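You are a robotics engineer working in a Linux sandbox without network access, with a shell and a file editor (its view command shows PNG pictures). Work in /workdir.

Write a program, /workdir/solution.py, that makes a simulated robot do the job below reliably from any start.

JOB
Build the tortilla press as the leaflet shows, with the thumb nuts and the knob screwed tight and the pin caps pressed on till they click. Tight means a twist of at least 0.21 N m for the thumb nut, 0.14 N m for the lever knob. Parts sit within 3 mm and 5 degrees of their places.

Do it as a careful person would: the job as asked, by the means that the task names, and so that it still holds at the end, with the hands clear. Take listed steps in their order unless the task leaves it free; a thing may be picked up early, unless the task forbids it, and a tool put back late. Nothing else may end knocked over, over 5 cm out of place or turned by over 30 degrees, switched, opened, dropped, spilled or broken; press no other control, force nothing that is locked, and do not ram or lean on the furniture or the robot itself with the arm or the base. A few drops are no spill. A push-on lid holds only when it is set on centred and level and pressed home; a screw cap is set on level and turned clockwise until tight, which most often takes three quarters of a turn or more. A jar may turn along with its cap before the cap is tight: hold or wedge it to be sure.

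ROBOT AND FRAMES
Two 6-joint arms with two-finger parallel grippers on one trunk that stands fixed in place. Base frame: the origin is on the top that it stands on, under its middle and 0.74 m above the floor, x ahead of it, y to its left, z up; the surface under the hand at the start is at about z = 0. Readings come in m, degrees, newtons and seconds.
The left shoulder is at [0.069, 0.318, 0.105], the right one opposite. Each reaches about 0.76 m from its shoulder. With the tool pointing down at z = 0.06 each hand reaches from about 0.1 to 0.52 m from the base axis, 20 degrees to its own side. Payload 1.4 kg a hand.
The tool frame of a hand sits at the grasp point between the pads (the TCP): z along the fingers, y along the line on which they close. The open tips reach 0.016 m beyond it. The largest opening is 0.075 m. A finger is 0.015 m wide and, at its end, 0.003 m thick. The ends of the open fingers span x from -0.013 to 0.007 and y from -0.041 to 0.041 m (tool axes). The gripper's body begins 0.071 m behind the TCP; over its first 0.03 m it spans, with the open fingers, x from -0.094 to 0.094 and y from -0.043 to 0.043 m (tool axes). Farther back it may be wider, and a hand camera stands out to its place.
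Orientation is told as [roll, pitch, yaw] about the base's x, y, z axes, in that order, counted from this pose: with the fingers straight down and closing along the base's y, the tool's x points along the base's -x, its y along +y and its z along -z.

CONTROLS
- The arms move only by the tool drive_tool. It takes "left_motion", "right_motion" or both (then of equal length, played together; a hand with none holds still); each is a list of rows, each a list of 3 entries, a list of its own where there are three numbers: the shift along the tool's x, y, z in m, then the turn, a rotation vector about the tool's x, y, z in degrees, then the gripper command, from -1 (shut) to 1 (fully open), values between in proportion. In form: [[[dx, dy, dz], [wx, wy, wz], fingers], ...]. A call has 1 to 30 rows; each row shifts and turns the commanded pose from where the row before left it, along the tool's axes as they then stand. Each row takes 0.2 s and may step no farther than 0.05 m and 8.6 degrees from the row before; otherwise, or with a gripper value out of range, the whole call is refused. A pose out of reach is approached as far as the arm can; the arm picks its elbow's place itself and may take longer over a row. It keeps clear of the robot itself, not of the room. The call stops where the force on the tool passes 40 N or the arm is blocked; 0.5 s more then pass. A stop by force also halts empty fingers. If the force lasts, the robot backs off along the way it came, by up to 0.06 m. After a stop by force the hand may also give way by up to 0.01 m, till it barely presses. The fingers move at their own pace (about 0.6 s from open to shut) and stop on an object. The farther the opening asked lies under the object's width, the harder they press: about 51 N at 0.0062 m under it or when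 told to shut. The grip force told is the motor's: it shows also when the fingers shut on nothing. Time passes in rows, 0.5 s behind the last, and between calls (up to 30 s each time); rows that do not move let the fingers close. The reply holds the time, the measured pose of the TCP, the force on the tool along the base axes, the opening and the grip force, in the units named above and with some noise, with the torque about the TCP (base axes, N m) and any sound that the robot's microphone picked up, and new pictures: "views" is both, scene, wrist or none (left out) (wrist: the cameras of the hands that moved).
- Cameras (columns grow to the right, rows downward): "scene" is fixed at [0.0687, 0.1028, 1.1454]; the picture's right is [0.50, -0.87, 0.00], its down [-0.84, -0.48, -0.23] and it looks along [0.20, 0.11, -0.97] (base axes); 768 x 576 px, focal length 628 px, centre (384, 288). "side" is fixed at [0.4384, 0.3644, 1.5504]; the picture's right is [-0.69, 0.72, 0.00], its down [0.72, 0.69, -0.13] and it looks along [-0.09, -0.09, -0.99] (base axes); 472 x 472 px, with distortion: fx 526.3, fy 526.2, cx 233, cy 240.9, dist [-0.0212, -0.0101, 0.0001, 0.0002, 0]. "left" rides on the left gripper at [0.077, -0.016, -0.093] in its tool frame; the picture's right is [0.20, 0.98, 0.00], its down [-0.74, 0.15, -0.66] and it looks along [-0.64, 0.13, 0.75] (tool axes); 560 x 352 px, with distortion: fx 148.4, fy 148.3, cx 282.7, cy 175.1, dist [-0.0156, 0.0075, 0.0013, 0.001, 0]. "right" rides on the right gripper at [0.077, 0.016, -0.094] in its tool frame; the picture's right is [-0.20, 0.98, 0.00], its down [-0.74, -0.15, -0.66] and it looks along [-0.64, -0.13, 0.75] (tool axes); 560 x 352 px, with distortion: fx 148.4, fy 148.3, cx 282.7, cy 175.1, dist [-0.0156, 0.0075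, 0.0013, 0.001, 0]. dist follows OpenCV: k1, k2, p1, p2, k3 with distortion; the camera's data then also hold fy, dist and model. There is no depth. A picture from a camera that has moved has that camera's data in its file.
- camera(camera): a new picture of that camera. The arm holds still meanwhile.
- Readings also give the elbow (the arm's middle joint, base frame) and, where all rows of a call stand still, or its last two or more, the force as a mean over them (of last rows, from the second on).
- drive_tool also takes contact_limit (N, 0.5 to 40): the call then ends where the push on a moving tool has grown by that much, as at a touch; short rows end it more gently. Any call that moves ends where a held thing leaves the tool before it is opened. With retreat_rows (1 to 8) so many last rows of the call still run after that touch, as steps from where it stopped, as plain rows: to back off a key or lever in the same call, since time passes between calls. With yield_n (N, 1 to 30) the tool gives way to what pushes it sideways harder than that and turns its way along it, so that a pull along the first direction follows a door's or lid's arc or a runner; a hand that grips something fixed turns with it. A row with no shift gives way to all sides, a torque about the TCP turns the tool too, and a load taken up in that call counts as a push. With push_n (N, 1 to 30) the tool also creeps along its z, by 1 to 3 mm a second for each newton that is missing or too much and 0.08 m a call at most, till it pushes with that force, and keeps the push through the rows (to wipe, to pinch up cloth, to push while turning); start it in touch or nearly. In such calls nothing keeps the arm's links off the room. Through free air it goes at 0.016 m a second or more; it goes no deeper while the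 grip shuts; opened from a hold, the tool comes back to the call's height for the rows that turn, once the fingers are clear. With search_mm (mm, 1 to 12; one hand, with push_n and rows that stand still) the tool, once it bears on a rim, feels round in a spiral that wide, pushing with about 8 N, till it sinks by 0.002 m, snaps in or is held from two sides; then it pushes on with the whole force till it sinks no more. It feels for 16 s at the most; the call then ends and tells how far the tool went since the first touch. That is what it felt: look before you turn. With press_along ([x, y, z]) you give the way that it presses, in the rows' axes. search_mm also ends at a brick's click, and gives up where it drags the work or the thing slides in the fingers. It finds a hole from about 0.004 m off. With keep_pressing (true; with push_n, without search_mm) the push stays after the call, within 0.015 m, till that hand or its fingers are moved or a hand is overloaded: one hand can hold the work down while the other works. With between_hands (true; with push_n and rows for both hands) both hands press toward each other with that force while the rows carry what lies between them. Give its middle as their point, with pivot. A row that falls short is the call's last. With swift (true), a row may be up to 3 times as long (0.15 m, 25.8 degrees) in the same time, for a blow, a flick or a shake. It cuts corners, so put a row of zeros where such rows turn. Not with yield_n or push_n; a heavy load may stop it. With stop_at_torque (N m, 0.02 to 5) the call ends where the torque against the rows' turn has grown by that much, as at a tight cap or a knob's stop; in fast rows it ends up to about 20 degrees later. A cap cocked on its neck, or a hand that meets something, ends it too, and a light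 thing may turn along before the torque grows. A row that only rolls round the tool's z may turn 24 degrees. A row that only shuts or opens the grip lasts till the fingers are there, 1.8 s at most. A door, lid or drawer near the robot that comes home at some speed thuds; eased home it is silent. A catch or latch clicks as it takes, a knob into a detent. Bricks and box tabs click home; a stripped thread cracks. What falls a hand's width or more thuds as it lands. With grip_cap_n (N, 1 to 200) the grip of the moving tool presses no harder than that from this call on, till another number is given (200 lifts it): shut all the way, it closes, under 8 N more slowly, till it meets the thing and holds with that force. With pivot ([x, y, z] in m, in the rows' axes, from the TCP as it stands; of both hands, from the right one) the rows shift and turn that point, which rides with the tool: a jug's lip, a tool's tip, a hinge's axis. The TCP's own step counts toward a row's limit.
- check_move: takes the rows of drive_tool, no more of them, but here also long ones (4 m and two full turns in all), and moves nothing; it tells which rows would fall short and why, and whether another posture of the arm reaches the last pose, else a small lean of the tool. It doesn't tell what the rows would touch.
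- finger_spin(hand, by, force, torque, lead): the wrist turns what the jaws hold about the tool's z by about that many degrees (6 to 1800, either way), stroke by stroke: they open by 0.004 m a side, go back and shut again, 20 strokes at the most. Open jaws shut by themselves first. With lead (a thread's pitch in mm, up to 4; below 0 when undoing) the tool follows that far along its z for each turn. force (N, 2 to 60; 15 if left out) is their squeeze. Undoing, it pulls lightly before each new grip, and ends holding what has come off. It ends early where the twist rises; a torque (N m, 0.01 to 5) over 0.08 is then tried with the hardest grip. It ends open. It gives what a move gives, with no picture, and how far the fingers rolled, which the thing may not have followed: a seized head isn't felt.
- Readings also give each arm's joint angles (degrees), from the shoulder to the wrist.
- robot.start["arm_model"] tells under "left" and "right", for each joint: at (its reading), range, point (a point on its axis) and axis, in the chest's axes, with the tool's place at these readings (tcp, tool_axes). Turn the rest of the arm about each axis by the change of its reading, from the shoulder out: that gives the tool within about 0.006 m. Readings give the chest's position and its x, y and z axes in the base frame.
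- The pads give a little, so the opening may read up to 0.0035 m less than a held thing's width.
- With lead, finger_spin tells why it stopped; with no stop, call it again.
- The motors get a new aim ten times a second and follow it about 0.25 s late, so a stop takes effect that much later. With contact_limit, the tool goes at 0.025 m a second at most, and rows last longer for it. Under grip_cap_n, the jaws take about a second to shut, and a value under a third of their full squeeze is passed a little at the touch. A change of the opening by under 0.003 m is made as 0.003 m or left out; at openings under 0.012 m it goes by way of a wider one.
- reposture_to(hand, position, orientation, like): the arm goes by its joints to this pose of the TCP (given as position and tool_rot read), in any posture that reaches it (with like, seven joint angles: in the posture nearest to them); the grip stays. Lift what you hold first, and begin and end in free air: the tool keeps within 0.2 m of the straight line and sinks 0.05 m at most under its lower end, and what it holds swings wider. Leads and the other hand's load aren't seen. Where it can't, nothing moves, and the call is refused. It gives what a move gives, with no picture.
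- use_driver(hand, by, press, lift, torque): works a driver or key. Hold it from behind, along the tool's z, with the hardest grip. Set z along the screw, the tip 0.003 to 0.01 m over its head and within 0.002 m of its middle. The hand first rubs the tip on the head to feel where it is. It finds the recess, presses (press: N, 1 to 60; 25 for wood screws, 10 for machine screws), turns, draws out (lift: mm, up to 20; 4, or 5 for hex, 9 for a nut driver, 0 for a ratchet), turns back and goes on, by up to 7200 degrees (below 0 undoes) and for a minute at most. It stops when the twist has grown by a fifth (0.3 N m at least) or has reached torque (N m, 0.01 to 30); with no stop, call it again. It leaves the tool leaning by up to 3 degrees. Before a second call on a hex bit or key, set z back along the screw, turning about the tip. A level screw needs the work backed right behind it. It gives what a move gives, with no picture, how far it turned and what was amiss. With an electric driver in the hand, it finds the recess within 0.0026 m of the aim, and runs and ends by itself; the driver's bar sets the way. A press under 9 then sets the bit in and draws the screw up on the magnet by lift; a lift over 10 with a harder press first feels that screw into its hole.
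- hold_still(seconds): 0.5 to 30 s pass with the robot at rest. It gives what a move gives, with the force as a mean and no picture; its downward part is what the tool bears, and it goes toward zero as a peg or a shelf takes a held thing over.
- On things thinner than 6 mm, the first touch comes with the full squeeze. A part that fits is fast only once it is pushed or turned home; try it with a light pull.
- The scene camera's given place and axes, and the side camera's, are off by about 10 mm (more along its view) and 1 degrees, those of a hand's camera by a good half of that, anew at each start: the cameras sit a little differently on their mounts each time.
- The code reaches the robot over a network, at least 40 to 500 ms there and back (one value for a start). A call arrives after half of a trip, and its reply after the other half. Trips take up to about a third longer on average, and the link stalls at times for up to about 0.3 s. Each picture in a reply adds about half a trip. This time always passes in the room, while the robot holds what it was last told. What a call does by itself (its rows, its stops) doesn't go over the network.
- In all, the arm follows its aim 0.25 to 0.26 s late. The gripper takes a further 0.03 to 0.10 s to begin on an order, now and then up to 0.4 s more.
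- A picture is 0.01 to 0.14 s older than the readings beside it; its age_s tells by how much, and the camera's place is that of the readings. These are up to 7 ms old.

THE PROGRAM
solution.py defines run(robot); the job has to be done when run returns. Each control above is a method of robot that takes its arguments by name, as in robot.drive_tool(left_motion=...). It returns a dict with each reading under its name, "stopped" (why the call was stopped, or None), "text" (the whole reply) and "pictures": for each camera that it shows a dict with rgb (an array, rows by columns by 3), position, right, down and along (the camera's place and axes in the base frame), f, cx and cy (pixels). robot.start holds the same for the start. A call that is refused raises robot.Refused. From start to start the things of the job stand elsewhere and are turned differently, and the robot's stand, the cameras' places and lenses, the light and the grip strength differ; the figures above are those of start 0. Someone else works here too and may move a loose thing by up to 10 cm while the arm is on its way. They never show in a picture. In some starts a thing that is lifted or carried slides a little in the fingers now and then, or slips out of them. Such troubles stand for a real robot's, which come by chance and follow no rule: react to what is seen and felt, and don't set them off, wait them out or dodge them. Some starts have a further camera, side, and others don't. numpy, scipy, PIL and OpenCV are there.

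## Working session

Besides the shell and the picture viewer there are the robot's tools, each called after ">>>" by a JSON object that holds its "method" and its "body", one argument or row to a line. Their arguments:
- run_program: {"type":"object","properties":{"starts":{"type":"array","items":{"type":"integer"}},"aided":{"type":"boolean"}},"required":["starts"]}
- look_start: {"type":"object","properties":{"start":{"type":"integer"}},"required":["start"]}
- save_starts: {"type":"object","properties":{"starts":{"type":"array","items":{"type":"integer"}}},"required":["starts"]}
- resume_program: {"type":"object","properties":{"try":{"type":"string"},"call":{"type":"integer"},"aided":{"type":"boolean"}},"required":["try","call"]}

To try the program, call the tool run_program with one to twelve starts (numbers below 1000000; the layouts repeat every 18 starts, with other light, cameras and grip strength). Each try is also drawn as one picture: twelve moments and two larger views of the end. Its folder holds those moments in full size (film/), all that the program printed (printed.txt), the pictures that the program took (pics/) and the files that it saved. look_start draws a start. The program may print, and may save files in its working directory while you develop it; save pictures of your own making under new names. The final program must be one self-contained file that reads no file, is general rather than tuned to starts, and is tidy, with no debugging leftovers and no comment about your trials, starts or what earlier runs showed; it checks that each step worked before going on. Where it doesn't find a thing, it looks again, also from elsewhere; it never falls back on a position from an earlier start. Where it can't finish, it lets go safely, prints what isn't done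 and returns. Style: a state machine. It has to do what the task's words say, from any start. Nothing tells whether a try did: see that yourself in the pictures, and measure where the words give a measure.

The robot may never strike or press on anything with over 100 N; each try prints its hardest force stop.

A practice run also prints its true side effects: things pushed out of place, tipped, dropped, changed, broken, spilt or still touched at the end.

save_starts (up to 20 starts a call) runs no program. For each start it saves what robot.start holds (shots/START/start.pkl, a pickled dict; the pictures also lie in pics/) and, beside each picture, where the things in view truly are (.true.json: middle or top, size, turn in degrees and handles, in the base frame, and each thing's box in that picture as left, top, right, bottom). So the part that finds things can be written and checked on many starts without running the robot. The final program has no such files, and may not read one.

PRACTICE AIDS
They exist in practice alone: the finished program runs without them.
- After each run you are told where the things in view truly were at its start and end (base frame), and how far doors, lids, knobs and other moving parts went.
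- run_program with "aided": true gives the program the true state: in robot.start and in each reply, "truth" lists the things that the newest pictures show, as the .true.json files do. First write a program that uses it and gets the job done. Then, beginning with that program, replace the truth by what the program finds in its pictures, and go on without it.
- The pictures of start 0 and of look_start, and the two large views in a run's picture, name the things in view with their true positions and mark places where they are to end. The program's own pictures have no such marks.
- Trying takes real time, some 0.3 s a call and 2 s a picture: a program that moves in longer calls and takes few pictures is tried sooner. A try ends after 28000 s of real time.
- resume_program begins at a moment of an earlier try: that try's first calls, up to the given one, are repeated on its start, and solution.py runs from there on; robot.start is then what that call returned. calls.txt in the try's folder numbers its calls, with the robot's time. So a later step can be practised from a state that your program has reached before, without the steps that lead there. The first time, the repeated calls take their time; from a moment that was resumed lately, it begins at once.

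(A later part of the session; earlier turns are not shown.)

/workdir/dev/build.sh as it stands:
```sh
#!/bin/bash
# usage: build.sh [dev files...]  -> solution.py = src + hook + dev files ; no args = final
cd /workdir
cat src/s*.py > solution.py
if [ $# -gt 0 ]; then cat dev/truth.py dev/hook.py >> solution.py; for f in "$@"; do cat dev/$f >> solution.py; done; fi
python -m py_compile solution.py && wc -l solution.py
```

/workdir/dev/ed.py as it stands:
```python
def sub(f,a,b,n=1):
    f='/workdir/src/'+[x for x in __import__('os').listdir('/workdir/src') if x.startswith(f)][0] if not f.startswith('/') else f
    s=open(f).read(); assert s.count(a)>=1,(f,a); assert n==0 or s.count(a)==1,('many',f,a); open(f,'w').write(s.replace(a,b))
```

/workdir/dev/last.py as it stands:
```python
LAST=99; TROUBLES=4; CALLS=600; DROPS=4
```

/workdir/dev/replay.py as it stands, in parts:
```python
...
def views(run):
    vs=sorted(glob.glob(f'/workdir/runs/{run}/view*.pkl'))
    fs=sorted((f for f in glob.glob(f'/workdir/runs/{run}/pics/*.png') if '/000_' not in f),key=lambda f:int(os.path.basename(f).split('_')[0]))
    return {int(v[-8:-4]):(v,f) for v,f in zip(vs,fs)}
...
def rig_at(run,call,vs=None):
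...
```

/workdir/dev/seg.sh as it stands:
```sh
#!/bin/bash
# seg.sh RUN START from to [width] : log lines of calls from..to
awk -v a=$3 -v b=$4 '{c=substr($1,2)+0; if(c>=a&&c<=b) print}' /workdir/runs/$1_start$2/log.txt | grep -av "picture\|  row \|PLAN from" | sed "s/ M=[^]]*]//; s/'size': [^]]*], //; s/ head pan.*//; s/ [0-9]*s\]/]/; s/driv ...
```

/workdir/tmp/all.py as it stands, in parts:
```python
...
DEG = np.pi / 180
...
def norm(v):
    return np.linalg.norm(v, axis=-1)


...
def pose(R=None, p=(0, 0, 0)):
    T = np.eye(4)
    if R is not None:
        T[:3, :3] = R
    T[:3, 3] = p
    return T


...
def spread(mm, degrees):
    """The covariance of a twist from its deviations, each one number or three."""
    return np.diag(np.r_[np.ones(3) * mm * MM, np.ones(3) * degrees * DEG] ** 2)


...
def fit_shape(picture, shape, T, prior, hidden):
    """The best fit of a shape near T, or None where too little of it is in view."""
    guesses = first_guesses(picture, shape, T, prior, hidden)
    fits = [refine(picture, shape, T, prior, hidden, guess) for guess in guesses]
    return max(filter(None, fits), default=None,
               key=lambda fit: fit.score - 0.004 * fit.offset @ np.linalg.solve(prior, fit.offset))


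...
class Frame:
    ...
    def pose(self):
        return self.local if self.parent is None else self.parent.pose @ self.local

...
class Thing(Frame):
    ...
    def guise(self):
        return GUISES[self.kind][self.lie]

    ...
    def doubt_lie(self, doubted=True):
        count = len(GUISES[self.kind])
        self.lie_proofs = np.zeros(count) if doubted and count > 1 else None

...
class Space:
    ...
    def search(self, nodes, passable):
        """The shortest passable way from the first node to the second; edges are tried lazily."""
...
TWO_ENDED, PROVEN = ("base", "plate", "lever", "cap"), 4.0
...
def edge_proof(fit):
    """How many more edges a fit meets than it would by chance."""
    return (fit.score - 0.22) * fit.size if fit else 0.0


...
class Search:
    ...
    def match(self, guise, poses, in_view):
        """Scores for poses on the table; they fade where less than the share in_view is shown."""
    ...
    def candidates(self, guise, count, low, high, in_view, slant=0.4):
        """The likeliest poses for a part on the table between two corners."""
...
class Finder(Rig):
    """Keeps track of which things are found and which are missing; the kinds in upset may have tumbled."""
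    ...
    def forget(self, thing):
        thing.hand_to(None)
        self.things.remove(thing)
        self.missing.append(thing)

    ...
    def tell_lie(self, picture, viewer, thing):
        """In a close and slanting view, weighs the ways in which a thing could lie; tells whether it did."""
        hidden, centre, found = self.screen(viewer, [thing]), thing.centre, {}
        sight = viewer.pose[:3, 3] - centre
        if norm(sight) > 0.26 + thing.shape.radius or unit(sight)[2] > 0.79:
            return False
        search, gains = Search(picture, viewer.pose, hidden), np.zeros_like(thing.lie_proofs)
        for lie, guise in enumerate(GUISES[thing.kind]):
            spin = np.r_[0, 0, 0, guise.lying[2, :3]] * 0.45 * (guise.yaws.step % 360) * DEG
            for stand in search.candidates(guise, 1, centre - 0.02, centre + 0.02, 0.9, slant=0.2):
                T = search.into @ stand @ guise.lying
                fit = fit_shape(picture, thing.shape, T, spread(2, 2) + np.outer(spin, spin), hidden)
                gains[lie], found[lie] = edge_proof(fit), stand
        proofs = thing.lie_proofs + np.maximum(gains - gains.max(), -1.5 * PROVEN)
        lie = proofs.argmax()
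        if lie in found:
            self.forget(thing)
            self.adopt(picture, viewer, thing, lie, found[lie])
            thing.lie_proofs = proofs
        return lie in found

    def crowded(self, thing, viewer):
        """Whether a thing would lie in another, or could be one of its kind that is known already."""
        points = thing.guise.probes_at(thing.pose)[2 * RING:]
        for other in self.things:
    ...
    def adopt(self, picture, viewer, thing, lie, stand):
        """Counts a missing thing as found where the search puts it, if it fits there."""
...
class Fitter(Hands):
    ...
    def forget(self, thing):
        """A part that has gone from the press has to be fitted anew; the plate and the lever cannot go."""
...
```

```bash
cd /workdir/dev; export OMP_NUM_THREADS=1; cat t_ov.py; python3 t_ov.py 047_start48,70,169,568,8,50 047_start48,76,169,568,8,50 047_start48,84,169,568,8,50 047_start50,116,244,61,8,50 047_start50,121,244,61,8,50; bash seg.sh 047 48 54 86 170
```

```text
# t_ov.py RUN call[,x,y,z[,half]]... : overlay (or raw) crops
from replay import *
ims=[]
for spec in sys.argv[1:]:
    run,*r=spec.split(','); vs=views(run); c,x,y,z,h=(list(map(int,r))+[60])[:5]; v,p=load_view(vs[c])
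    C=v['arms'][v['camera']][2] if v['camera'] in SIDES else load_cp(run,c).fixed_cameras[v['camera']].pose
    u=p.project(apply(inv(C),np.array([x,y,z])*MM))
    f=glob.glob(f'/workdir/runs/{run}/ov{c:04d}_*.jpg'); im=cv2.imread(f[0]) if f else cv2.resize(p.rgb[...,::-1],None,fx=2,fy=2,interpolation=cv2.INTER_CUBIC)
    im=cv2.getRectSubPix(im,(4*h,4*h),(float(2*u[0]),float(2*u[1]))); ims.append(cv2.resize(im,(400,400),interpolation=cv2.INTER_CUBIC))
while len(ims)%4 and len(ims)>4: ims.append(ims[0]*0)
cv2.imwrite('/workdir/tmp/a.png',np.vstack([np.hstack(ims[i:i+4]) for i in range(0,len(ims),4)]))
[54] l n=23 p=[194.5 534.54 83.38] lag=[-0.12 -0.21 1.61] dq=[-0.26 0.23 -0.26 0.25 0.18 -0.55] F=[0.8, 1.4, -0.2] w=21.0/57.8 
[54] DROP pin [177.88 556.05 70.53] tilt 6
[54] FORGET pin [177.88 556.05 70.53]
[55] l n=2 p=[194.45 533.84 83.03] lag=[-0.15 -1.73 0.39] dq=[-0.24 0.14 -0.09 0.27 0. -0.22] F=[-0.6, -0.2, -0.2] w=75.0/0.2 
[56] l n=2 p=[194.13 534.15 83.04] lag=[-0.45 -1.43 0.39] dq=[-0.12 0.06 -0.02 0.19 -0.02 -0.12] F=[-0.2, 0.9, 0.0] w=0.0/41.9 
[57] hold_still {seconds: 0.5} 
[57] CHECKPOINT dropped pin
[57] STATE recover hinge pin
[58] l n=4 p=[194. 533.99 83.55] lag=[0.7 -0.7 0.4] dq=[-0.27 0.09 -0.05 -0.08 0.05 -0.12] F=[1.6, 2.6, -0.4] w=8.0/0.1 
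[59] l n=6 p=[192.45 535.14 116.3 ] lag=[0.02 -0.69 -2.02] dq=[-0.18 0.45 0.16 -0.27 0.07 -0.49] F=[-0.1, -2.4, -2.1] w=8.0/0.1 
[60] l n=19 p=[88.74 536.81 319.41] lag=[0.52 -2.56 -2.72] dq=[-0.44 -0.02 0.43 0.25 0.2 0.06] F=[2.3, -1.4, -2.0] w=8.0/0.0 
[60] STATE choose hinge pin
[61] see base OK 0.65/469 d [0.1 -0.2 0. 0. 0. 0.1] sd [0.41 0.4 0.47 0.07 0.08 0.21] 0.09s
[61] see plate OK 0.63/496 d [0. 0. -0. -0. 0. -0.] sd [0.16 0.38 0.59 0.09 0.08 0.08] 0.07s
[61] see lever OK 0.74/217 d [0. 0. -0. 0. -0. 0.] sd [0.32 0.45 0.5 0.08 0.09 0.09] 0.05s
[61] see fork OK 0.62/133 d [-0. -0. -0. -0. -0. 0.] sd [0.61 0.29 0.5 0.09 0.08 0.25] 0.05s
[61] see rest OK 0.49/85 d [-0. 0. 0. -0. 0. -0.] sd [0.37 0.22 0.51 0.08 0.09 0.27] 0.05s
[61] see pad OK 0.67/108 d [-0. -0. 0. 0. 0. 0.] sd [0.41 0.29 0.47 0.08 0.09 0.21] 0.04s
[61] see pin OK 0.41/47 d [0. 0. -0. -0. -0. -0.] sd [0.37 0.32 0.53 0.08 0.09 0.42] 0.05s
[61] see knob OK 0.69/36 d [-0. -0. -0. -0. -0. -0.] sd [0.27 0.43 0.57 0.08 0.09 0.25] 0.04s
[61] see nut OK 0.68/29 d [-0. 0. -0. 0. -0. -0.] sd [0.28 0.39 0.5 0.08 0.09 0.25] 0.03s
[61] see nut OK 0.61/33 d [0. 0. -0. 0. 0. 0.] sd [0.39 0.41 0.44 0.08 0.09 0.25] 0.04s
[61] see cap OK 0.40/28 0.42/28 0.41/23 d [0. 0. -0. 0. -0. -0.] sd [0.38 0.34 0.45 0.08 0.09 0.73] 0.22s
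[61] see cap OK 0.40/28 0.40/29 0.41/28 d [-0. 0. -0. -0. -0. -0.] sd [0.34 0.54 0.54 0.19 0.2 2.23] 0.10s
[61] see leaflet OK 0.76/667 d [0.3 -0.2 0.1 0. -0. -0. ] sd [4.13 4.16 4.05 1.01 1. 1.03] 0.12s
[61] SCAN found [] missing [pin] 2.4s
[62] r n=30 p=[94.88 -144.33 180.23] lag=[0.81 1.3 0.02] dq=[0.07 0.34 -0.14 -0.19 -0.21 0.21] F=[-1.3, -1.4, -3.2] w=75.0/0.0 
[63] r n=7 p=[5.8 -167.72 119.36] lag=[1.15 0.89 0.96] dq=[-0.31 0.44 -0.42 0.22 -0.22 0.12] F=[1.2, 0.6, 1.4] w=75.0/0.0 
[64] see base NO - d [0. 0. 0. 0. 0. 0.] sd [1.12 1.22 1.32 0.23 0.26 0.25] 0.02s
[64] see nut OK 0.55/64 d [-1.4 -0. 0. -0. 0.1 0.1] sd [0.39 0.73 0.52 0.15 0.23 0.28] 0.03s
[64] see nut OK 0.59/25 d [-0.2 0.1 -0.2 -0. 0. 0. ] sd [0.38 0.79 0.52 0.14 0.23 0.27] 0.03s
[64] SCAN found [] missing [pin] 0.4s
[65] r n=30 p=[200.62 -451.57 291.64] lag=[-0.07 2.29 -0.73] dq=[0.69 -0.22 0.21 0.19 -0.42 0.25] F=[-0.8, -0.8, 1.8] w=75.0/0.0 
[66] r n=8 p=[87. -526.12 310.42] lag=[0.42 3.16 -2.02] dq=[0.33 -0.45 0.56 0.29 -0.09 -0.13] F=[1.3, -0.8, -0.5] w=75.0/0.1 
[67] see base OK 0.65/470 d [-0. 0. 0. 0. 0. 0.] sd [0.34 0.33 0.43 0.07 0.08 0.15] 0.07s
[67] see plate OK 0.63/497 d [0. 0. -0. -0. -0. -0.] sd [0.15 0.36 0.54 0.08 0.07 0.07] 0.07s
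[67] see lever OK 0.74/219 d [0. 0. -0. 0. -0. 0.] sd [0.29 0.43 0.47 0.08 0.08 0.09] 0.05s
[67] see fork OK 0.63/133 d [-0. -0. -0. -0. -0. 0.] sd [0.58 0.26 0.48 0.08 0.08 0.23] 0.05s
[67] see rest OK 0.49/85 d [-0. 0. 0. -0. 0. -0.] sd [0.35 0.21 0.47 0.08 0.09 0.26] 0.05s
[67] see pad OK 0.66/108 d [-0. -0. 0. 0. 0. 0.] sd [0.39 0.28 0.45 0.08 0.09 0.21] 0.05s
[67] see pin OK 0.41/47 d [0. 0. -0. -0. -0. -0.] sd [0.35 0.3 0.49 0.08 0.09 0.4 ] 0.05s
[67] see knob OK 0.70/36 d [-0. -0. -0. -0. -0. -0.] sd [0.26 0.42 0.54 0.08 0.09 0.25] 0.04s
[67] see nut OK 0.68/29 d [-0. 0. -0. 0. -0. -0.] sd [0.27 0.38 0.47 0.08 0.09 0.25] 0.04s
[67] see nut OK 0.60/33 d [0. 0. -0. 0. 0. 0.] sd [0.38 0.4 0.42 0.08 0.09 0.25] 0.04s
[67] see cap OK 0.41/28 0.41/28 0.40/23 d [0. 0. -0. 0. -0. -0.] sd [0.36 0.33 0.43 0.08 0.09 0.73] 0.24s
[67] see cap OK 0.40/28 0.40/29 0.40/29 d [-0. 0. -0. -0. -0. -0.] sd [0.32 0.53 0.52 0.19 0.19 2.19] 0.09s
[67] see leaflet OK 0.76/669 d [0.2 -0.2 0.1 0. -0. -0. ] sd [4.12 4.15 4.05 1.01 1. 1.03] 0.13s
[67] SCAN found [] missing [pin] 2.4s
[68] see base OK 0.57/370 d [-0. 0. 0. -0. 0. -0.] sd [0.32 0.41 0.61 0.09 0.13 0.14] 0.05s
[68] see plate OK 0.49/298 d [-0.1 0.1 -0.5 0. 0. 0. ] sd [0.33 0.2 0.96 0.13 0.09 0.07] 0.05s
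[68] see lever OK 0.68/165 d [-0. 0. -0. 0. 0. -0.] sd [0.37 0.45 0.52 0.09 0.13 0.09] 0.04s
[68] see hinge OK 0.66/192 d [0. -0. 0. -0. -0. -0.] sd [0.18 0.37 0.8 0.11 0.11 0.1 ] 0.04s
[68] see fork OK 0.58/118 d [-0. 0. 0.1 -0. 0. -0. ] sd [0.52 0.41 0.61 0.12 0.09 0.23] 0.04s
[68] see rest OK 0.48/58 d [-0. -0. -0. 0. -0. 0.] sd [0.24 0.35 0.69 0.09 0.12 0.26] 0.03s
[68] see pad OK 0.62/71 d [-0. -0. 0. 0. 0. 0.] sd [0.26 0.45 0.5 0.1 0.12 0.21] 0.03s
[68] see pin OK 0.43/37 d [0. 0. -0. -0. 0. -0.] sd [0.25 0.41 0.7 0.09 0.12 0.4 ] 0.03s
[68] see knob OK 0.64/18 d [-0. 0. -0. 0. -0. -0.] sd [0.33 0.44 0.57 0.09 0.12 0.25] 0.03s
[68] see nut NO 0.61/15 d [0. 0. -0. 0. -0. 0.] sd [0.3 0.41 0.51 0.09 0.12 0.25] 0.03s
[68] see nut OK 0.64/17 d [0. 0. -0.1 -0. -0. 0. ] sd [0.34 0.42 0.68 0.09 0.12 0.25] 0.03s
[68] see nut OK 0.53/16 d [0. 0. -0. 0. 0. 0.] sd [0.36 0.46 0.61 0.09 0.12 0.25] 0.03s
[68] see nut OK 0.61/26 d [0. 0. -0. -0. -0. -0.] sd [0.37 0.39 0.7 0.09 0.12 0.25] 0.03s
[68] see cap NO 0.52/14 0.52/14 0.52/14 d [0. 0. -0. -0. 0. 0.] sd [0.27 0.44 0.51 0.09 0.12 0.73] 0.11s
[68] see cap OK 0.38/18 0.38/18 0.42/16 d [-0. 0. 0. -0. 0. 0.] sd [0.4 0.49 0.59 0.19 0.21 2.18] 0.07s
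[68] see leaflet OK 0.73/201 d [-0.2 -0. -0.1 -0. -0. 0. ] sd [4.11 4.15 4.09 1.01 1.01 1.03] 0.09s
[68] SCAN found [(pin, [169.0, 568.0])] missing [] 2.3s
[69] l n=11 p=[158.72 518.42 82.43] lag=[-0.6 -0.42 1.65] dq=[0.36 -0.23 -0.19 0.21 -0.54 0.26] F=[1.2, 0.6, 2.5] w=75.0/0.0 
[70] see base NO - d [-0. 0. 0. 0. 0. 0.] sd [1.49 1. 1.74 0.19 0.17 0.2 ] 0.02s
[70] FORGET pin [169.06 568.36 8.36]
[70] LIE True pin 1 [-6. 0. -6.] el 30 d 213 0.3s
[70] SCAN found [] missing [pin] 1.0s
[70] TROUBLE no pin is to be found
[70] STATE recover hinge pin
[71] l n=11 p=[89.09 536.98 320.77] lag=[0.82 -2.46 -1.52] dq=[-0.86 -0.67 0.97 -0.53 0.89 -0.7 ] F=[0.3, -0.1, -2.1] w=75.0/0.1 
[71] STATE choose hinge pin
[72] see base OK 0.65/471 d [-0. 0. 0. 0. 0. 0.] sd [0.39 0.37 0.41 0.07 0.08 0.21] 0.08s
[72] see plate OK 0.64/476 d [0. 0. 0. -0. -0. -0.] sd [0.14 0.34 0.5 0.08 0.07 0.07] 0.07s
[72] see lever OK 0.74/218 d [0. 0. -0. 0. -0. 0.] sd [0.28 0.42 0.45 0.07 0.08 0.09] 0.05s
[72] see fork OK 0.63/133 d [-0. -0. -0. -0. -0. 0.] sd [0.55 0.24 0.46 0.08 0.08 0.22] 0.05s
[72] see rest OK 0.49/85 d [-0. 0. 0. -0. 0. -0.] sd [0.32 0.2 0.45 0.08 0.08 0.25] 0.05s
[72] see pad OK 0.67/108 d [-0. -0. 0. 0. 0. 0.] sd [0.37 0.27 0.43 0.08 0.08 0.2 ] 0.04s
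[72] see pin OK 0.41/47 d [0. 0. -0. -0. -0. -0.] sd [0.33 0.29 0.46 0.08 0.09 0.38] 0.04s
[72] see knob OK 0.69/34 d [-0. -0. -0. 0. -0. 0.] sd [0.24 0.4 0.51 0.08 0.09 0.25] 0.04s
[72] see nut OK 0.68/29 d [-0. 0. -0. 0. -0. -0.] sd [0.26 0.36 0.45 0.08 0.09 0.25] 0.04s
[72] see nut OK 0.60/33 d [0. 0. -0. 0. 0. 0.] sd [0.36 0.38 0.4 0.08 0.09 0.25] 0.04s
[72] see cap OK 0.40/28 0.39/28 0.41/23 d [0. 0. -0. 0. -0. -0.] sd [0.35 0.32 0.42 0.08 0.09 0.73] 0.21s
[72] see cap OK 0.39/29 0.41/28 0.40/28 d [-0. 0. -0. -0. -0. 0.] sd [0.31 0.5 0.5 0.19 0.19 2.15] 0.06s
[72] see leaflet OK 0.76/669 d [0.2 -0.1 0.1 0. -0. -0. ] sd [4.11 4.13 4.04 1.01 1. 1.02] 0.13s
[72] SCAN found [] missing [pin] 2.3s
[73] see base OK 0.65/471 d [-0. 0. 0. 0. 0. 0.] sd [0.32 0.31 0.39 0.07 0.07 0.15] 0.09s
[73] see plate OK 0.63/476 d [0. 0. 0. -0. -0. -0.] sd [0.14 0.33 0.48 0.07 0.07 0.07] 0.08s
[73] see lever OK 0.74/219 d [0. 0. -0. 0. -0. 0.] sd [0.27 0.41 0.44 0.07 0.08 0.09] 0.06s
[73] see fork OK 0.63/133 d [-0. -0. -0. -0. -0. 0.] sd [0.54 0.23 0.45 0.08 0.08 0.21] 0.06s
[73] see rest OK 0.49/85 d [-0. 0. 0. -0. 0. -0.] sd [0.31 0.19 0.43 0.08 0.08 0.24] 0.05s
[73] see pad OK 0.67/108 d [-0. -0. 0. 0. 0. 0.] sd [0.36 0.26 0.42 0.08 0.08 0.2 ] 0.04s
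[73] see pin OK 0.41/46 d [0. 0. -0. 0. -0. -0.] sd [0.32 0.28 0.45 0.08 0.08 0.37] 0.04s
[73] see knob OK 0.70/34 d [-0. -0. -0. 0. -0. 0.] sd [0.23 0.39 0.5 0.07 0.08 0.25] 0.05s
[73] see nut OK 0.68/29 d [-0. 0. -0. 0. -0. -0.] sd [0.25 0.36 0.44 0.07 0.08 0.25] 0.05s
[73] see nut OK 0.61/33 d [0. 0. -0. 0. 0. 0.] sd [0.35 0.37 0.39 0.07 0.08 0.25] 0.04s
[73] see cap OK 0.41/28 0.39/28 0.40/23 d [0. 0. -0. 0. -0. -0.] sd [0.34 0.31 0.4 0.07 0.08 0.73] 0.22s
[73] see cap OK 0.39/29 0.40/29 0.41/28 d [-0. 0. -0. -0. -0. -0.] sd [0.3 0.49 0.49 0.19 0.19 2.11] 0.10s
[73] see leaflet OK 0.76/669 d [0.2 -0.1 0.1 0. -0. -0. ] sd [4.1 4.12 4.04 1.01 1. 1.02] 0.13s
[73] SCAN found [] missing [pin] 2.6s
[74] see base OK 0.57/370 d [-0. 0. 0. -0. 0. -0.] sd [0.29 0.37 0.52 0.08 0.11 0.14] 0.07s
[74] see plate OK 0.50/300 d [-0.1 0. -0.3 0. 0. 0. ] sd [0.28 0.18 0.83 0.11 0.09 0.06] 0.05s
[74] see lever OK 0.68/166 d [-0. 0. -0. -0. 0. -0.] sd [0.33 0.41 0.46 0.08 0.11 0.09] 0.04s
[74] see hinge OK 0.67/188 d [0. -0. 0. -0. -0. -0.] sd [0.17 0.33 0.69 0.1 0.1 0.09] 0.04s
[74] see fork OK 0.57/122 d [-0. 0. 0. -0. 0. -0.] sd [0.48 0.37 0.55 0.11 0.08 0.2 ] 0.05s
[74] see rest OK 0.47/58 d [-0. -0. -0. 0. -0. 0.] sd [0.21 0.32 0.61 0.09 0.11 0.24] 0.03s
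[74] see pad OK 0.63/71 d [-0. -0. 0. 0. 0. 0.] sd [0.23 0.41 0.46 0.09 0.11 0.2 ] 0.03s
[74] see pin OK 0.45/37 d [0. 0. -0. -0. 0. -0.] sd [0.23 0.37 0.62 0.09 0.11 0.37] 0.03s
[74] see knob OK 0.65/18 d [-0. 0. -0. 0. -0. -0.] sd [0.3 0.4 0.51 0.08 0.11 0.25] 0.03s
[74] see nut NO 0.61/15 d [0. 0. -0. 0. -0. 0.] sd [0.28 0.38 0.46 0.08 0.11 0.25] 0.03s
[74] see nut OK 0.62/17 d [0. 0. -0. -0. -0. 0.] sd [0.32 0.39 0.6 0.08 0.11 0.25] 0.03s
[74] see nut OK 0.55/16 d [0. 0. -0. 0. 0. 0.] sd [0.32 0.43 0.55 0.08 0.11 0.25] 0.03s
[74] see nut OK 0.61/26 d [0. 0. -0. -0. -0. -0.] sd [0.35 0.36 0.62 0.08 0.11 0.25] 0.03s
[74] see cap NO 0.52/14 0.52/14 0.52/14 d [-0. 0. -0. -0. 0. 0.] sd [0.25 0.41 0.46 0.09 0.11 0.73] 0.13s
[74] see cap OK 0.38/18 0.38/18 0.45/15 d [-0. 0. 0. -0. 0. 0.] sd [0.36 0.46 0.54 0.19 0.21 2.11] 0.08s
[74] see leaflet OK 0.73/201 d [-0.2 0. -0.1 -0. -0. 0. ] sd [4.09 4.12 4.07 1.01 1.01 1.02] 0.10s
[74] SCAN found [(pin, [169.0, 568.0])] missing [] 2.5s
[75] l n=11 p=[159.82 518.61 82.33] lag=[0.54 -0.28 1.57] dq=[-0.05 0.16 -0.42 0.29 -0.17 -0.13] F=[0.0, -1.5, 0.3] w=75.0/0.0 
[76] see base NO - d [0. 0. -0. 0. 0. 0.] sd [1.45 0.95 1.74 0.19 0.17 0.19] 0.02s
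[76] FORGET pin [168.94 568.42 8.36]
[76] LIE True pin 2 [-0.34 -3.03 0. ] el 27 d 179 0.3s
[76] SCAN found [] missing [pin] 1.0s
[76] TROUBLE no pin is to be found
[76] STATE recover hinge pin
[77] l n=11 p=[88.8 538.27 321.35] lag=[0.42 -1.36 -0.92] dq=[-0.68 -0.2 0.44 -0.26 0.86 -0.79] F=[-1.5, -1.3, -5.9] w=75.0/0.0 
[77] STATE choose hinge pin
[78] see base OK 0.64/471 d [-0. 0. 0. 0. 0. -0.] sd [0.38 0.36 0.37 0.07 0.07 0.21] 0.09s
[78] see plate OK 0.63/484 d [0. 0. 0. -0. -0. -0.] sd [0.13 0.31 0.46 0.07 0.07 0.07] 0.07s
[78] see lever OK 0.74/219 d [0. 0. -0. 0. -0. 0.] sd [0.26 0.39 0.42 0.07 0.08 0.08] 0.06s
[78] see fork OK 0.63/132 d [-0. -0. -0. -0. -0. 0.] sd [0.52 0.22 0.44 0.08 0.07 0.2 ] 0.05s
[78] see rest OK 0.50/84 d [-0. 0. 0. -0. 0. -0.] sd [0.3 0.18 0.41 0.07 0.08 0.23] 0.04s
[78] see pad OK 0.66/108 d [0. -0. 0. 0. 0. 0.] sd [0.35 0.25 0.4 0.07 0.08 0.19] 0.05s
[78] see pin OK 0.42/46 d [-0. 0. -0. 0. -0. -0.] sd [0.3 0.27 0.43 0.07 0.08 0.36] 0.04s
[78] see knob OK 0.70/34 d [-0. -0. -0. 0. -0. 0.] sd [0.22 0.38 0.48 0.07 0.08 0.24] 0.04s
[78] see nut OK 0.67/29 d [-0. 0. -0. 0. -0. -0.] sd [0.24 0.34 0.42 0.07 0.08 0.24] 0.04s
[78] see nut OK 0.60/33 d [0. 0. -0. 0. 0. -0.] sd [0.33 0.36 0.38 0.07 0.08 0.24] 0.04s
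[78] see cap OK 0.40/28 0.39/28 0.39/27 d [0. 0. -0. 0. -0. -0.] sd [0.33 0.3 0.39 0.07 0.08 0.73] 0.21s
[78] see cap OK 0.39/29 0.40/29 0.41/28 d [-0. 0. -0. -0. -0. 0.] sd [0.29 0.48 0.48 0.19 0.19 2.07] 0.09s
[78] see leaflet OK 0.76/669 d [0.2 -0.1 0. 0. -0. -0. ] sd [4.09 4.11 4.04 1.01 1. 1.02] 0.12s
[78] SCAN found [] missing [pin] 2.5s
[79] see base OK 0.64/473 d [-0. 0. 0. 0. 0. -0.] sd [0.31 0.3 0.36 0.06 0.07 0.15] 0.07s
[79] see plate OK 0.63/485 d [0. 0. 0. -0. -0. -0.] sd [0.13 0.3 0.44 0.07 0.07 0.06] 0.06s
[79] see lever OK 0.74/219 d [0. 0. -0. 0. -0. 0.] sd [0.25 0.39 0.42 0.07 0.08 0.08] 0.05s
[79] see fork OK 0.62/133 d [-0. -0. -0. -0. -0. 0.] sd [0.51 0.21 0.43 0.08 0.07 0.19] 0.05s
[79] see rest OK 0.50/84 d [-0. 0. 0. -0. 0. -0.] sd [0.29 0.18 0.4 0.07 0.08 0.23] 0.04s
[79] see pad OK 0.66/108 d [0. -0. 0. 0. 0. -0.] sd [0.34 0.25 0.39 0.07 0.08 0.19] 0.04s
[79] see pin OK 0.43/46 d [0. 0. -0. 0. -0. -0.] sd [0.29 0.26 0.41 0.07 0.08 0.35] 0.04s
[79] see knob OK 0.70/34 d [-0. -0. -0. 0. -0. 0.] sd [0.22 0.37 0.47 0.07 0.08 0.24] 0.04s
[79] see nut OK 0.68/29 d [-0. 0. -0. 0. -0. -0.] sd [0.24 0.34 0.41 0.07 0.08 0.24] 0.04s
[79] see nut OK 0.59/33 d [0. 0. -0. 0. 0. 0.] sd [0.33 0.36 0.37 0.07 0.08 0.24] 0.04s
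[79] see cap OK 0.39/28 0.40/25 0.39/24 d [0. 0. -0. 0. -0. -0.] sd [0.32 0.3 0.38 0.07 0.08 0.73] 0.21s
[79] see cap OK 0.39/29 0.40/29 0.41/28 d [-0. 0. -0. -0. -0. 0.] sd [0.28 0.47 0.47 0.19 0.19 2.04] 0.09s
[79] see leaflet OK 0.76/672 d [0.1 -0.1 0. 0. -0. -0. ] sd [4.09 4.11 4.03 1.01 1. 1.02] 0.13s
[79] SCAN found [] missing [pin] 2.4s
[80] see base OK 0.56/371 d [-0. 0. 0. -0. 0. -0.] sd [0.28 0.34 0.47 0.07 0.1 0.14] 0.06s
[80] see plate OK 0.50/301 d [-0.1 0. -0.2 0. 0. 0. ] sd [0.26 0.16 0.74 0.1 0.08 0.06] 0.05s
[80] see lever OK 0.69/166 d [-0. 0. -0. 0. 0. -0.] sd [0.3 0.38 0.43 0.08 0.1 0.08] 0.03s
[80] see hinge OK 0.68/188 d [0. -0. 0. -0. -0. -0.] sd [0.16 0.3 0.63 0.09 0.1 0.09] 0.04s
[80] see fork OK 0.58/122 d [-0. 0. 0. -0. 0. -0.] sd [0.45 0.34 0.51 0.1 0.08 0.19] 0.04s
[80] see rest OK 0.48/59 d [-0. -0. -0. 0. -0. 0.] sd [0.2 0.29 0.56 0.08 0.1 0.23] 0.03s
[80] see pad OK 0.62/71 d [-0. -0. 0. 0. 0. 0.] sd [0.22 0.38 0.43 0.09 0.1 0.19] 0.03s
[80] see pin OK 0.45/36 d [0. -0. -0. -0. 0. -0.] sd [0.21 0.34 0.57 0.08 0.1 0.34] 0.03s
[80] see knob OK 0.65/18 d [0. 0. -0. 0. -0. -0.] sd [0.28 0.37 0.47 0.08 0.1 0.25] 0.03s
[80] see nut NO 0.62/15 d [0. 0. -0. 0. -0. 0.] sd [0.26 0.36 0.43 0.08 0.1 0.25] 0.03s
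[80] see nut OK 0.63/17 d [0. 0. -0. -0. -0. 0.] sd [0.31 0.37 0.55 0.08 0.1 0.25] 0.03s
[80] see nut OK 0.54/17 d [0. 0. -0. 0. 0. 0.] sd [0.3 0.4 0.51 0.08 0.1 0.25] 0.03s
[80] see nut OK 0.61/26 d [0. 0. -0. -0. -0. -0.] sd [0.33 0.33 0.57 0.08 0.1 0.25] 0.03s
[80] see cap NO 0.53/14 0.53/14 0.53/14 d [0. 0. -0. -0. 0. -0.] sd [0.24 0.38 0.43 0.08 0.1 0.73] 0.13s
[80] see cap OK 0.37/18 0.40/17 0.41/16 d [-0. 0. 0. -0. 0. 0.] sd [0.34 0.44 0.52 0.19 0.2 2.04] 0.08s
[80] see leaflet OK 0.73/201 d [-0.2 0. -0.1 -0. -0. 0. ] sd [4.08 4.11 4.06 1.01 1. 1.02] 0.09s
[80] SCAN found [(pin, [169.0, 568.0])] missing [] 2.4s
[81] l n=11 p=[158.34 518.32 80.6 ] lag=[-0.94 -0.6 -0.11] dq=[0.21 0.28 -0.2 0.26 -0.2 0.03] F=[1.5, 1.9, 1.9] w=75.0/0.1 
[82] see base NO - d [0. 0. 0. 0. 0. 0.] sd [1.48 1. 1.74 0.19 0.17 0.2 ] 0.02s
[82] FORGET pin [168.96 568.4 8.36]
[82] LIE True pin 2 [-0.09 -3.54 0. ] el 27 d 178 0.3s
[82] SCAN found [] missing [] 1.0s
[83] l n=13 p=[206.01 534.13 83.39] lag=[-0.75 -2.15 -0.33] dq=[-0.03 -0.29 0.44 -0.22 -0.36 -0.07] F=[-4.8, -2.7, -2.8] w=75.0/0.1 
[84] see base NO - d [0. -0. 0. 0. 0. 0.] sd [1.52 0.91 1.91 0.2 0.18 0.2 ] 0.02s
[84] FORGET pin [168.31 568.62 11.21]
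[84] LIE True pin 1 [-6. 0. -6.] el 33 d 204 0.2s
[84] SCAN found [] missing [] 0.4s
[85] l n=12 p=[88.99 539.57 321.45] lag=[0.12 -0.36 -0.72] dq=[-0.39 0.18 0.06 -0.07 0.57 -0.57] F=[-0.6, -1.1, -4.8] w=75.0/0.0 
[85] RESULT pin upright [([169.0, 568.0, 8.0], np.int64(1))]
[86] TRUTH [([370.0, 155.0, 11.0], 90), ([172.0, 565.0, 8.0], 98)]
[86] STATE fetch thumb nut 1
```

View /workdir/tmp/a.png

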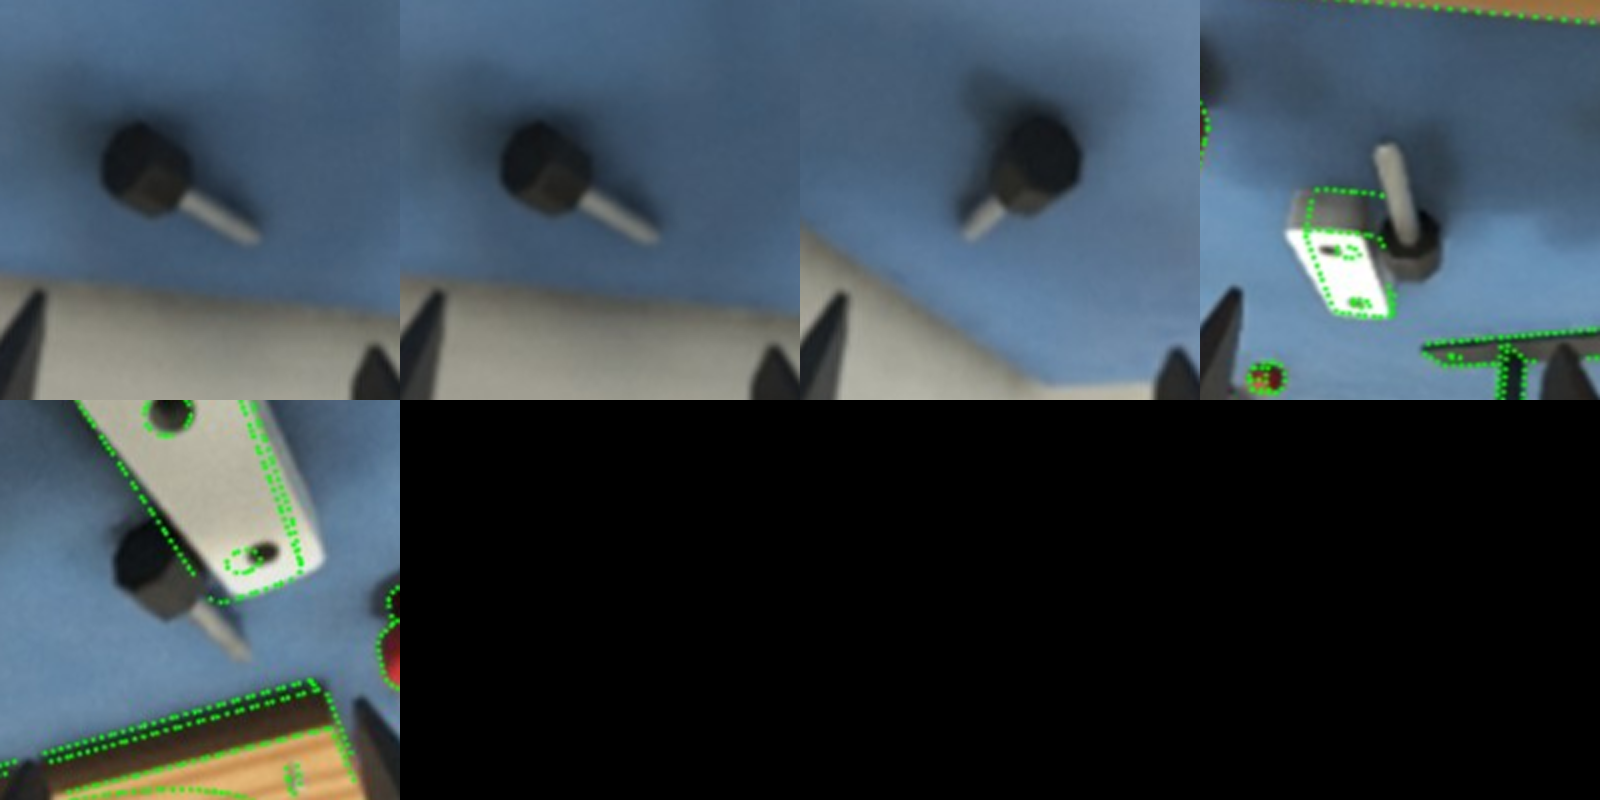

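```bash
cd /workdir/dev; export OMP_NUM_THREADS=1; grep -n "GOOD_FIT" ../src/* | head -3; python3 - <<'E'
from ed import *
sub('s09','''            spin = np.r_[0, 0, 0, guise.lying[2, :3]] * 0.45 * (guise.yaws.step % 360) * DEG
            for stand in search.candidates(guise, 1, centre - 0.02, centre + 0.02, 0.9, slant=0.2):
                T = search.into @ stand @ guise.lying
                fit = fit_shape(picture, thing.shape, T, spread(2, 2) + np.outer(spin, spin), hidden)
                gains[lie], found[lie] = edge_proof(fit), stand
        proofs = thing.lie_proofs + np.maximum(gains - gains.max(), -1.5 * PROVEN)
        lie = proofs.argmax()
        if lie in found:
            self.forget(thing)
            self.adopt(picture, viewer, thing, lie, found[lie])
            thing.lie_proofs = proofs
        return lie in found
''','''            spin = np.r_[0, 0, 0, guise.lying[2, :3]] * 0.45 * (guise.yaws.step % 360) * DEG
            for sector in [replace(guise, yaws=guise.yaws[i:i + 3]) for i in range(0, len(guise.yaws), 3)]:
                for stand in search.candidates(sector, 1, centre - 0.02, centre + 0.02, 0.9, slant=0.2):
                    T = search.into @ stand @ guise.lying
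                    fit = fit_shape(picture, thing.shape, T, spread(2, 2) + np.outer(spin, spin), hidden)
                    if edge_proof(fit) > gains[lie]:
                        gains[lie], found[lie] = edge_proof(fit), stand
        proofs = thing.lie_proofs + np.maximum(gains - gains.max(), -1.5 * PROVEN)
        lie = proofs.argmax()
        if gains[lie] < 1.5 * PROVEN:
            return False
        self.forget(thing)
        self.adopt(picture, viewer, thing, lie, found[lie])
        thing.lie_proofs = proofs
        return True
''')
E
bash build.sh last.py x16.py x17.py
cat > t_lie.py <<'E'
from replay import *
import re,time
for run in sys.argv[1:]:
    vs=views(run)
    for l in open(f'/workdir/runs/{run}/log.txt'):
        m=re.match(r'\[(\d+) \d+s\] LIE (True|False) (\w+) (\d) .* el (\d+) d (\d+)',l)
        if m and int(m.group(6))<330 and int(m.group(5))<50:
            c,kind=int(m.group(1)),m.group(3); job,v,p=rig_at(run,c,vs); a=job.arms[v['camera']=='right']
            t=min((t for t in job.things if t.kind==kind),key=lambda t:norm(t.centre-a.hand.pose[:3,3])); t.doubt_lie()
            G=[]; import builtins; old=np.maximum
            def spy(*x,**k):
                f=sys._getframe(1)
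                if f.f_code.co_name=='tell_lie': G.append(f.f_locals['gains'].round(1))
                return old(*x,**k)
            spy.reduce=old.reduce; np.maximum=spy; t0=time.time()
            r=Finder.tell_lie(job,p,a.camera,t); np.maximum=old
            print(run[-2:],c,kind,r,t.lie,'kept' if t in job.things else 'LOST',G and G[0],'was',l.split('[')[2].split(']')[0],'%.1fs'%(time.time()-t0))
E
ls -d ../runs/047_* ; python3 t_lie.py 047_start48 047_start50 047_start41 047_start37 2>&1 | grep -v "^\[" 
```

```text
../src/s08_rig.py:8:GOOD_FIT = 0.2
../src/s08_rig.py:229:            if moved and moved.score > GOOD_FIT and moved.size > 25 and plausible(T @ twist(moved.offset)):
../src/s08_rig.py:234:        if fit is None or fit.score < GOOD_FIT or fit.size < 15 or not plausible(T @ twist(fit.offset)):
3199 solution.py
../runs/047_start37
../runs/047_start39
../runs/047_start41
../runs/047_start43
../runs/047_start44
../runs/047_start46
../runs/047_start48
../runs/047_start50
48 70 pin True 1 kept [14.  18.7  0. ] was -6.  0. -6. 1.0s
48 76 pin True 1 kept [15.5 20.1  0. ] was -0.34 -3.03  0.   0.8s
48 82 pin True 1 kept [ 4.8 17.8  0. ] was -0.09 -3.54  0.   0.8s
48 84 pin True 1 kept [ 8.2 13.3  0. ] was -6.  0. -6. 0.8s
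48 109 nut True 0 kept [24.8 15.8  0.   0. ] was  0. -6. -6. -6. 0.8s
48 111 nut True 0 kept [27.4 16.2  0.   0. ] was   0. -12. -12. -12. 0.6s
48 134 cap True 0 kept [8.7 0. ] was  0. -6. 0.2s
48 136 cap True 0 kept [22.2  0. ] was   0. -12. 0.2s
48 158 pad True 0 kept [65.7  9.1] was  0. -6. 0.4s
48 160 pad True 0 kept [60.8  7.6] was   0. -12. 0.4s
50 64 cap True 0 kept [21.1  0. ] was  0. -6. 0.3s
50 66 cap True 0 kept [14.6  0.3] was   0. -12. 0.4s
50 89 pad True 0 kept [49.9 31.8] was  0. -6. 0.5s
50 91 pad True 0 kept [77.1  0. ] was   0. -12. 0.5s
50 116 pin True 0 kept [23.2 21.   0. ] was  0. -6. -6. 0.8s
50 118 pin False 0 kept [0. 0. 0.] was  0. -6. -6. 0.1s
50 121 pin True 0 kept [17.9 11.   0. ] was  -5.43  -6.   -11.23 1.0s
50 125 pin True 0 kept [22.4 19.6  0. ] was -6.    0.   -4.09 0.7s
50 129 pin True 0 kept [23.3 21.2  0. ] was -0.27  0.   -6.   0.8s
50 152 nut True 1 kept [22.2 24.8  1.1  2.9] was -2.57  0.   -6.   -6.   0.5s
50 154 pin True 0 kept [31.  6.  0.] was 0. 0. 0. 1.1s
50 154 nut True 1 kept [20.6 23.9  1.   0. ] was  -5.25   0.   -12.   -12.   0.4s
50 191 pin True 0 kept [31.8  3.5  0. ] was -2.39  0.   -1.46 1.1s
50 191 nut True 0 kept [23.8 14.2  0.   2.5] was  0. -6. -6. -6. 0.4s
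50 193 nut True 0 kept [23.4 14.   0.   2.3] was   0. -12. -12. -12. 0.8s
50 196 pin True 0 kept [27.1 16.   6.8] was  0. -6. -6. 2.2s
41 62 nut True 2 kept [ 0.   0.  12.2 10.5] was -0.72 -1.94 -0.25  0.   0.7s
41 64 nut True 3 kept [ 0.   3.   5.9 10.4] was -6.72 -1.94 -6.25 -5.77 0.6s
37 61 nut False 0 kept [0. 0. 0. 0.] was 0. 0. 0. 0. 0.2s
37 63 nut True 1 kept [17.5 23.5  0.   0.2] was -4.76  0.   -6.   -6.   0.6s
37 66 nut True 1 kept [14.7 19.8  0.   0. ] was  -9.83   0.   -12.   -12.   0.5s
37 104 nut True 0 kept [15.4  5.8  0.   0. ] was  0. -6. -6. -6. 0.5s
37 106 nut True 0 kept [18.6 10.3  1.5  0. ] was   0. -12. -12. -12. 0.8s
37 135 cap False 0 kept [0. 0.] was 0. 0. 0.2s
37 137 cap False 0 kept [0. 0.] was  0. -6. 0.3s
37 176 cap False 0 kept [0. 0.] was  0. -6. 0.1s
37 215 cap False 0 kept [0. 0.] was 0. 0. 0.1s
37 217 cap False 0 kept [0. 0.] was  0.   -2.52 0.1s
37 291 pad True 0 kept [47.7 30.2] was  0. -6. 0.4s
37 293 pad True 0 kept [77.8  2.5] was   0. -12. 0.4s
37 324 pin True 0 kept [23.7 18.1  0. ] was  0. -6. -6. 0.9s
37 326 pin True 0 kept [20.1 13.7  0. ] was   0.   -11.77 -12.   0.8s
```

```bash
cd /workdir/dev; export OMP_NUM_THREADS=1; grep -E "DROP|RESULT|TROUBLE|LIE|STATE|TRUTH|FORGET" ../runs/047_start41/log.txt | cut -c1-150 | head -36; grep -n "nut" ../src/s02* | head
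```

```text
[0 0s] STATE survey lever bracket
[35 112s] STATE fetch thumb nut 1
[48 152s] DROP nut [230.16 468.74  72.86] tilt 12
[48 152s] FORGET nut [230.16 468.74  72.86]
[51 157s] STATE recover thumb nut 1
[54 164s] STATE choose thumb nut 1
[62 182s] FORGET nut [131.58 575.15  13.99]
[62 182s] LIE True nut 3 [-0.72 -1.94 -0.25  0.  ] el 29 d 180 0.3s
[64 187s] FORGET nut [135.61 576.43  13.96]
[64 187s] LIE True nut 1 [-6.72 -1.94 -6.25 -5.77] el 29 d 187 0.2s
[65 190s] STATE fetch thumb nut 1
[74 212s] STATE put_away thumb nut 1
[74 212s] STATE hand_over thumb nut 1
[79 232s] TROUBLE the right hand does not see the nut
[79 232s] STATE recover thumb nut 1
[83 242s] STATE put_away thumb nut 1
[83 242s] STATE hand_over thumb nut 1
[87 257s] TROUBLE the right hand does not see the nut
[87 257s] STATE recover thumb nut 1
[91 266s] STATE put_away thumb nut 1
[91 266s] STATE hand_over thumb nut 1
[95 284s] TROUBLE the right hand does not see the nut
[95 284s] STATE recover thumb nut 1
[99 293s] STATE put_away thumb nut 1
[99 293s] STATE hand_over thumb nut 1
[103 310s] TROUBLE the right hand does not see the nut
[104 311s] RESULT nut FAILED
206:def draw_nut():
258:    "nut": draw_nut().done(),
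```

```bash
cd /workdir/dev; export OMP_NUM_THREADS=1; sed -n 200,222p ../src/s02*; python3 t_ov.py 047_start41,62,132,575,14,25 047_start41,64,135,576,14,25 047_start50,152,0,0,0,25 2>&1 | tail -1; grep -E "FORGET nut" ../runs/047_start50/log.txt ../runs/047_start37/log.txt| head
```

```text
    shape = Shape().prism(oblong(-40, 40, -14, 14, 5), 0.7, PAD_TOP, rounding=5)
    for x in (-25, 25):
        shape.circle(4.65, (x, 0), PAD_TOP, 1).circle(4.65, (x, 0), 0.7, -1)
    return shape


def draw_nut():
    shape = Shape().lathe([(13.75, 5), (13.75, 14.6)], fillet=0.75)
    shape.lathe([(8.5, 0.4), (8.5, 5)], unseen=(1,))
    return shape.circle(3.1, (0, 0), 15.2, 1, corners=12).circle(3.1, (0, 0), 0.4, -1, corners=12)


def draw_knob():
    head = [(17.7, 16.3), (17.7, 28.2), (16.5, 30.6), (9.2, 33.7), (1, 34)]
    shape = Shape().lathe([(10.6, 0.3), (10.6, 16.3)], unseen=(1,)).lathe(head, sharp=70, fillet=0.6)
    return shape.circle(3.1, (0, 0), 0.3, -1, corners=12)


def draw_pin():
    """Its origin lies under the head; the shank points along -y."""
    shape = Shape().prism(octagon(21.8), 0, PIN_HEAD, "y", fillet=0.9, sharp=50)
    return shape.lathe([(3.9, 0), (3.9, -45), (2.2, -SHANK)], axis="y", unseen=(0,))

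../runs/047_start50/log.txt:[143 374s] FORGET nut [178.7  453.23  71.83]
../runs/047_start50/log.txt:[152 393s] FORGET nut [225.51 453.91   7.8 ]
../runs/047_start50/log.txt:[154 400s] FORGET nut [226.73 454.56   7.68]
../runs/047_start50/log.txt:[191 495s] FORGET nut [323.84  26.12   7.79]
../runs/047_start50/log.txt:[193 500s] FORGET nut [324.09  26.77   7.8 ]
../runs/047_start37/log.txt:[51 132s] FORGET nut [250.05  35.07  81.43]
../runs/047_start37/log.txt:[63 164s] FORGET nut [187.17 -51.33   7.69]
../runs/047_start37/log.txt:[66 177s] FORGET nut [187.45 -50.86   7.59]
../runs/047_start37/log.txt:[104 287s] FORGET nut [234.34 -18.57   7.8 ]
../runs/047_start37/log.txt:[106 293s] FORGET nut [234.03 -19.02   7.8 ]
```

```bash
cd /workdir/dev; export OMP_NUM_THREADS=1; python3 t_ov.py 047_start41,62,132,575,14,25 047_start41,64,135,576,14,25 047_start41,66,135,576,14,35 047_start50,152,225,454,8,25 2>&1 | tail -1; ls ../runs/047_start41/ov006*
```

```text
KeyError: 66
../runs/047_start41/ov0060_472.jpg
../runs/047_start41/ov0062_560.jpg
../runs/047_start41/ov0064_560.jpg
../runs/047_start41/ov0067_560.jpg
../runs/047_start41/ov0069_560.jpg
```

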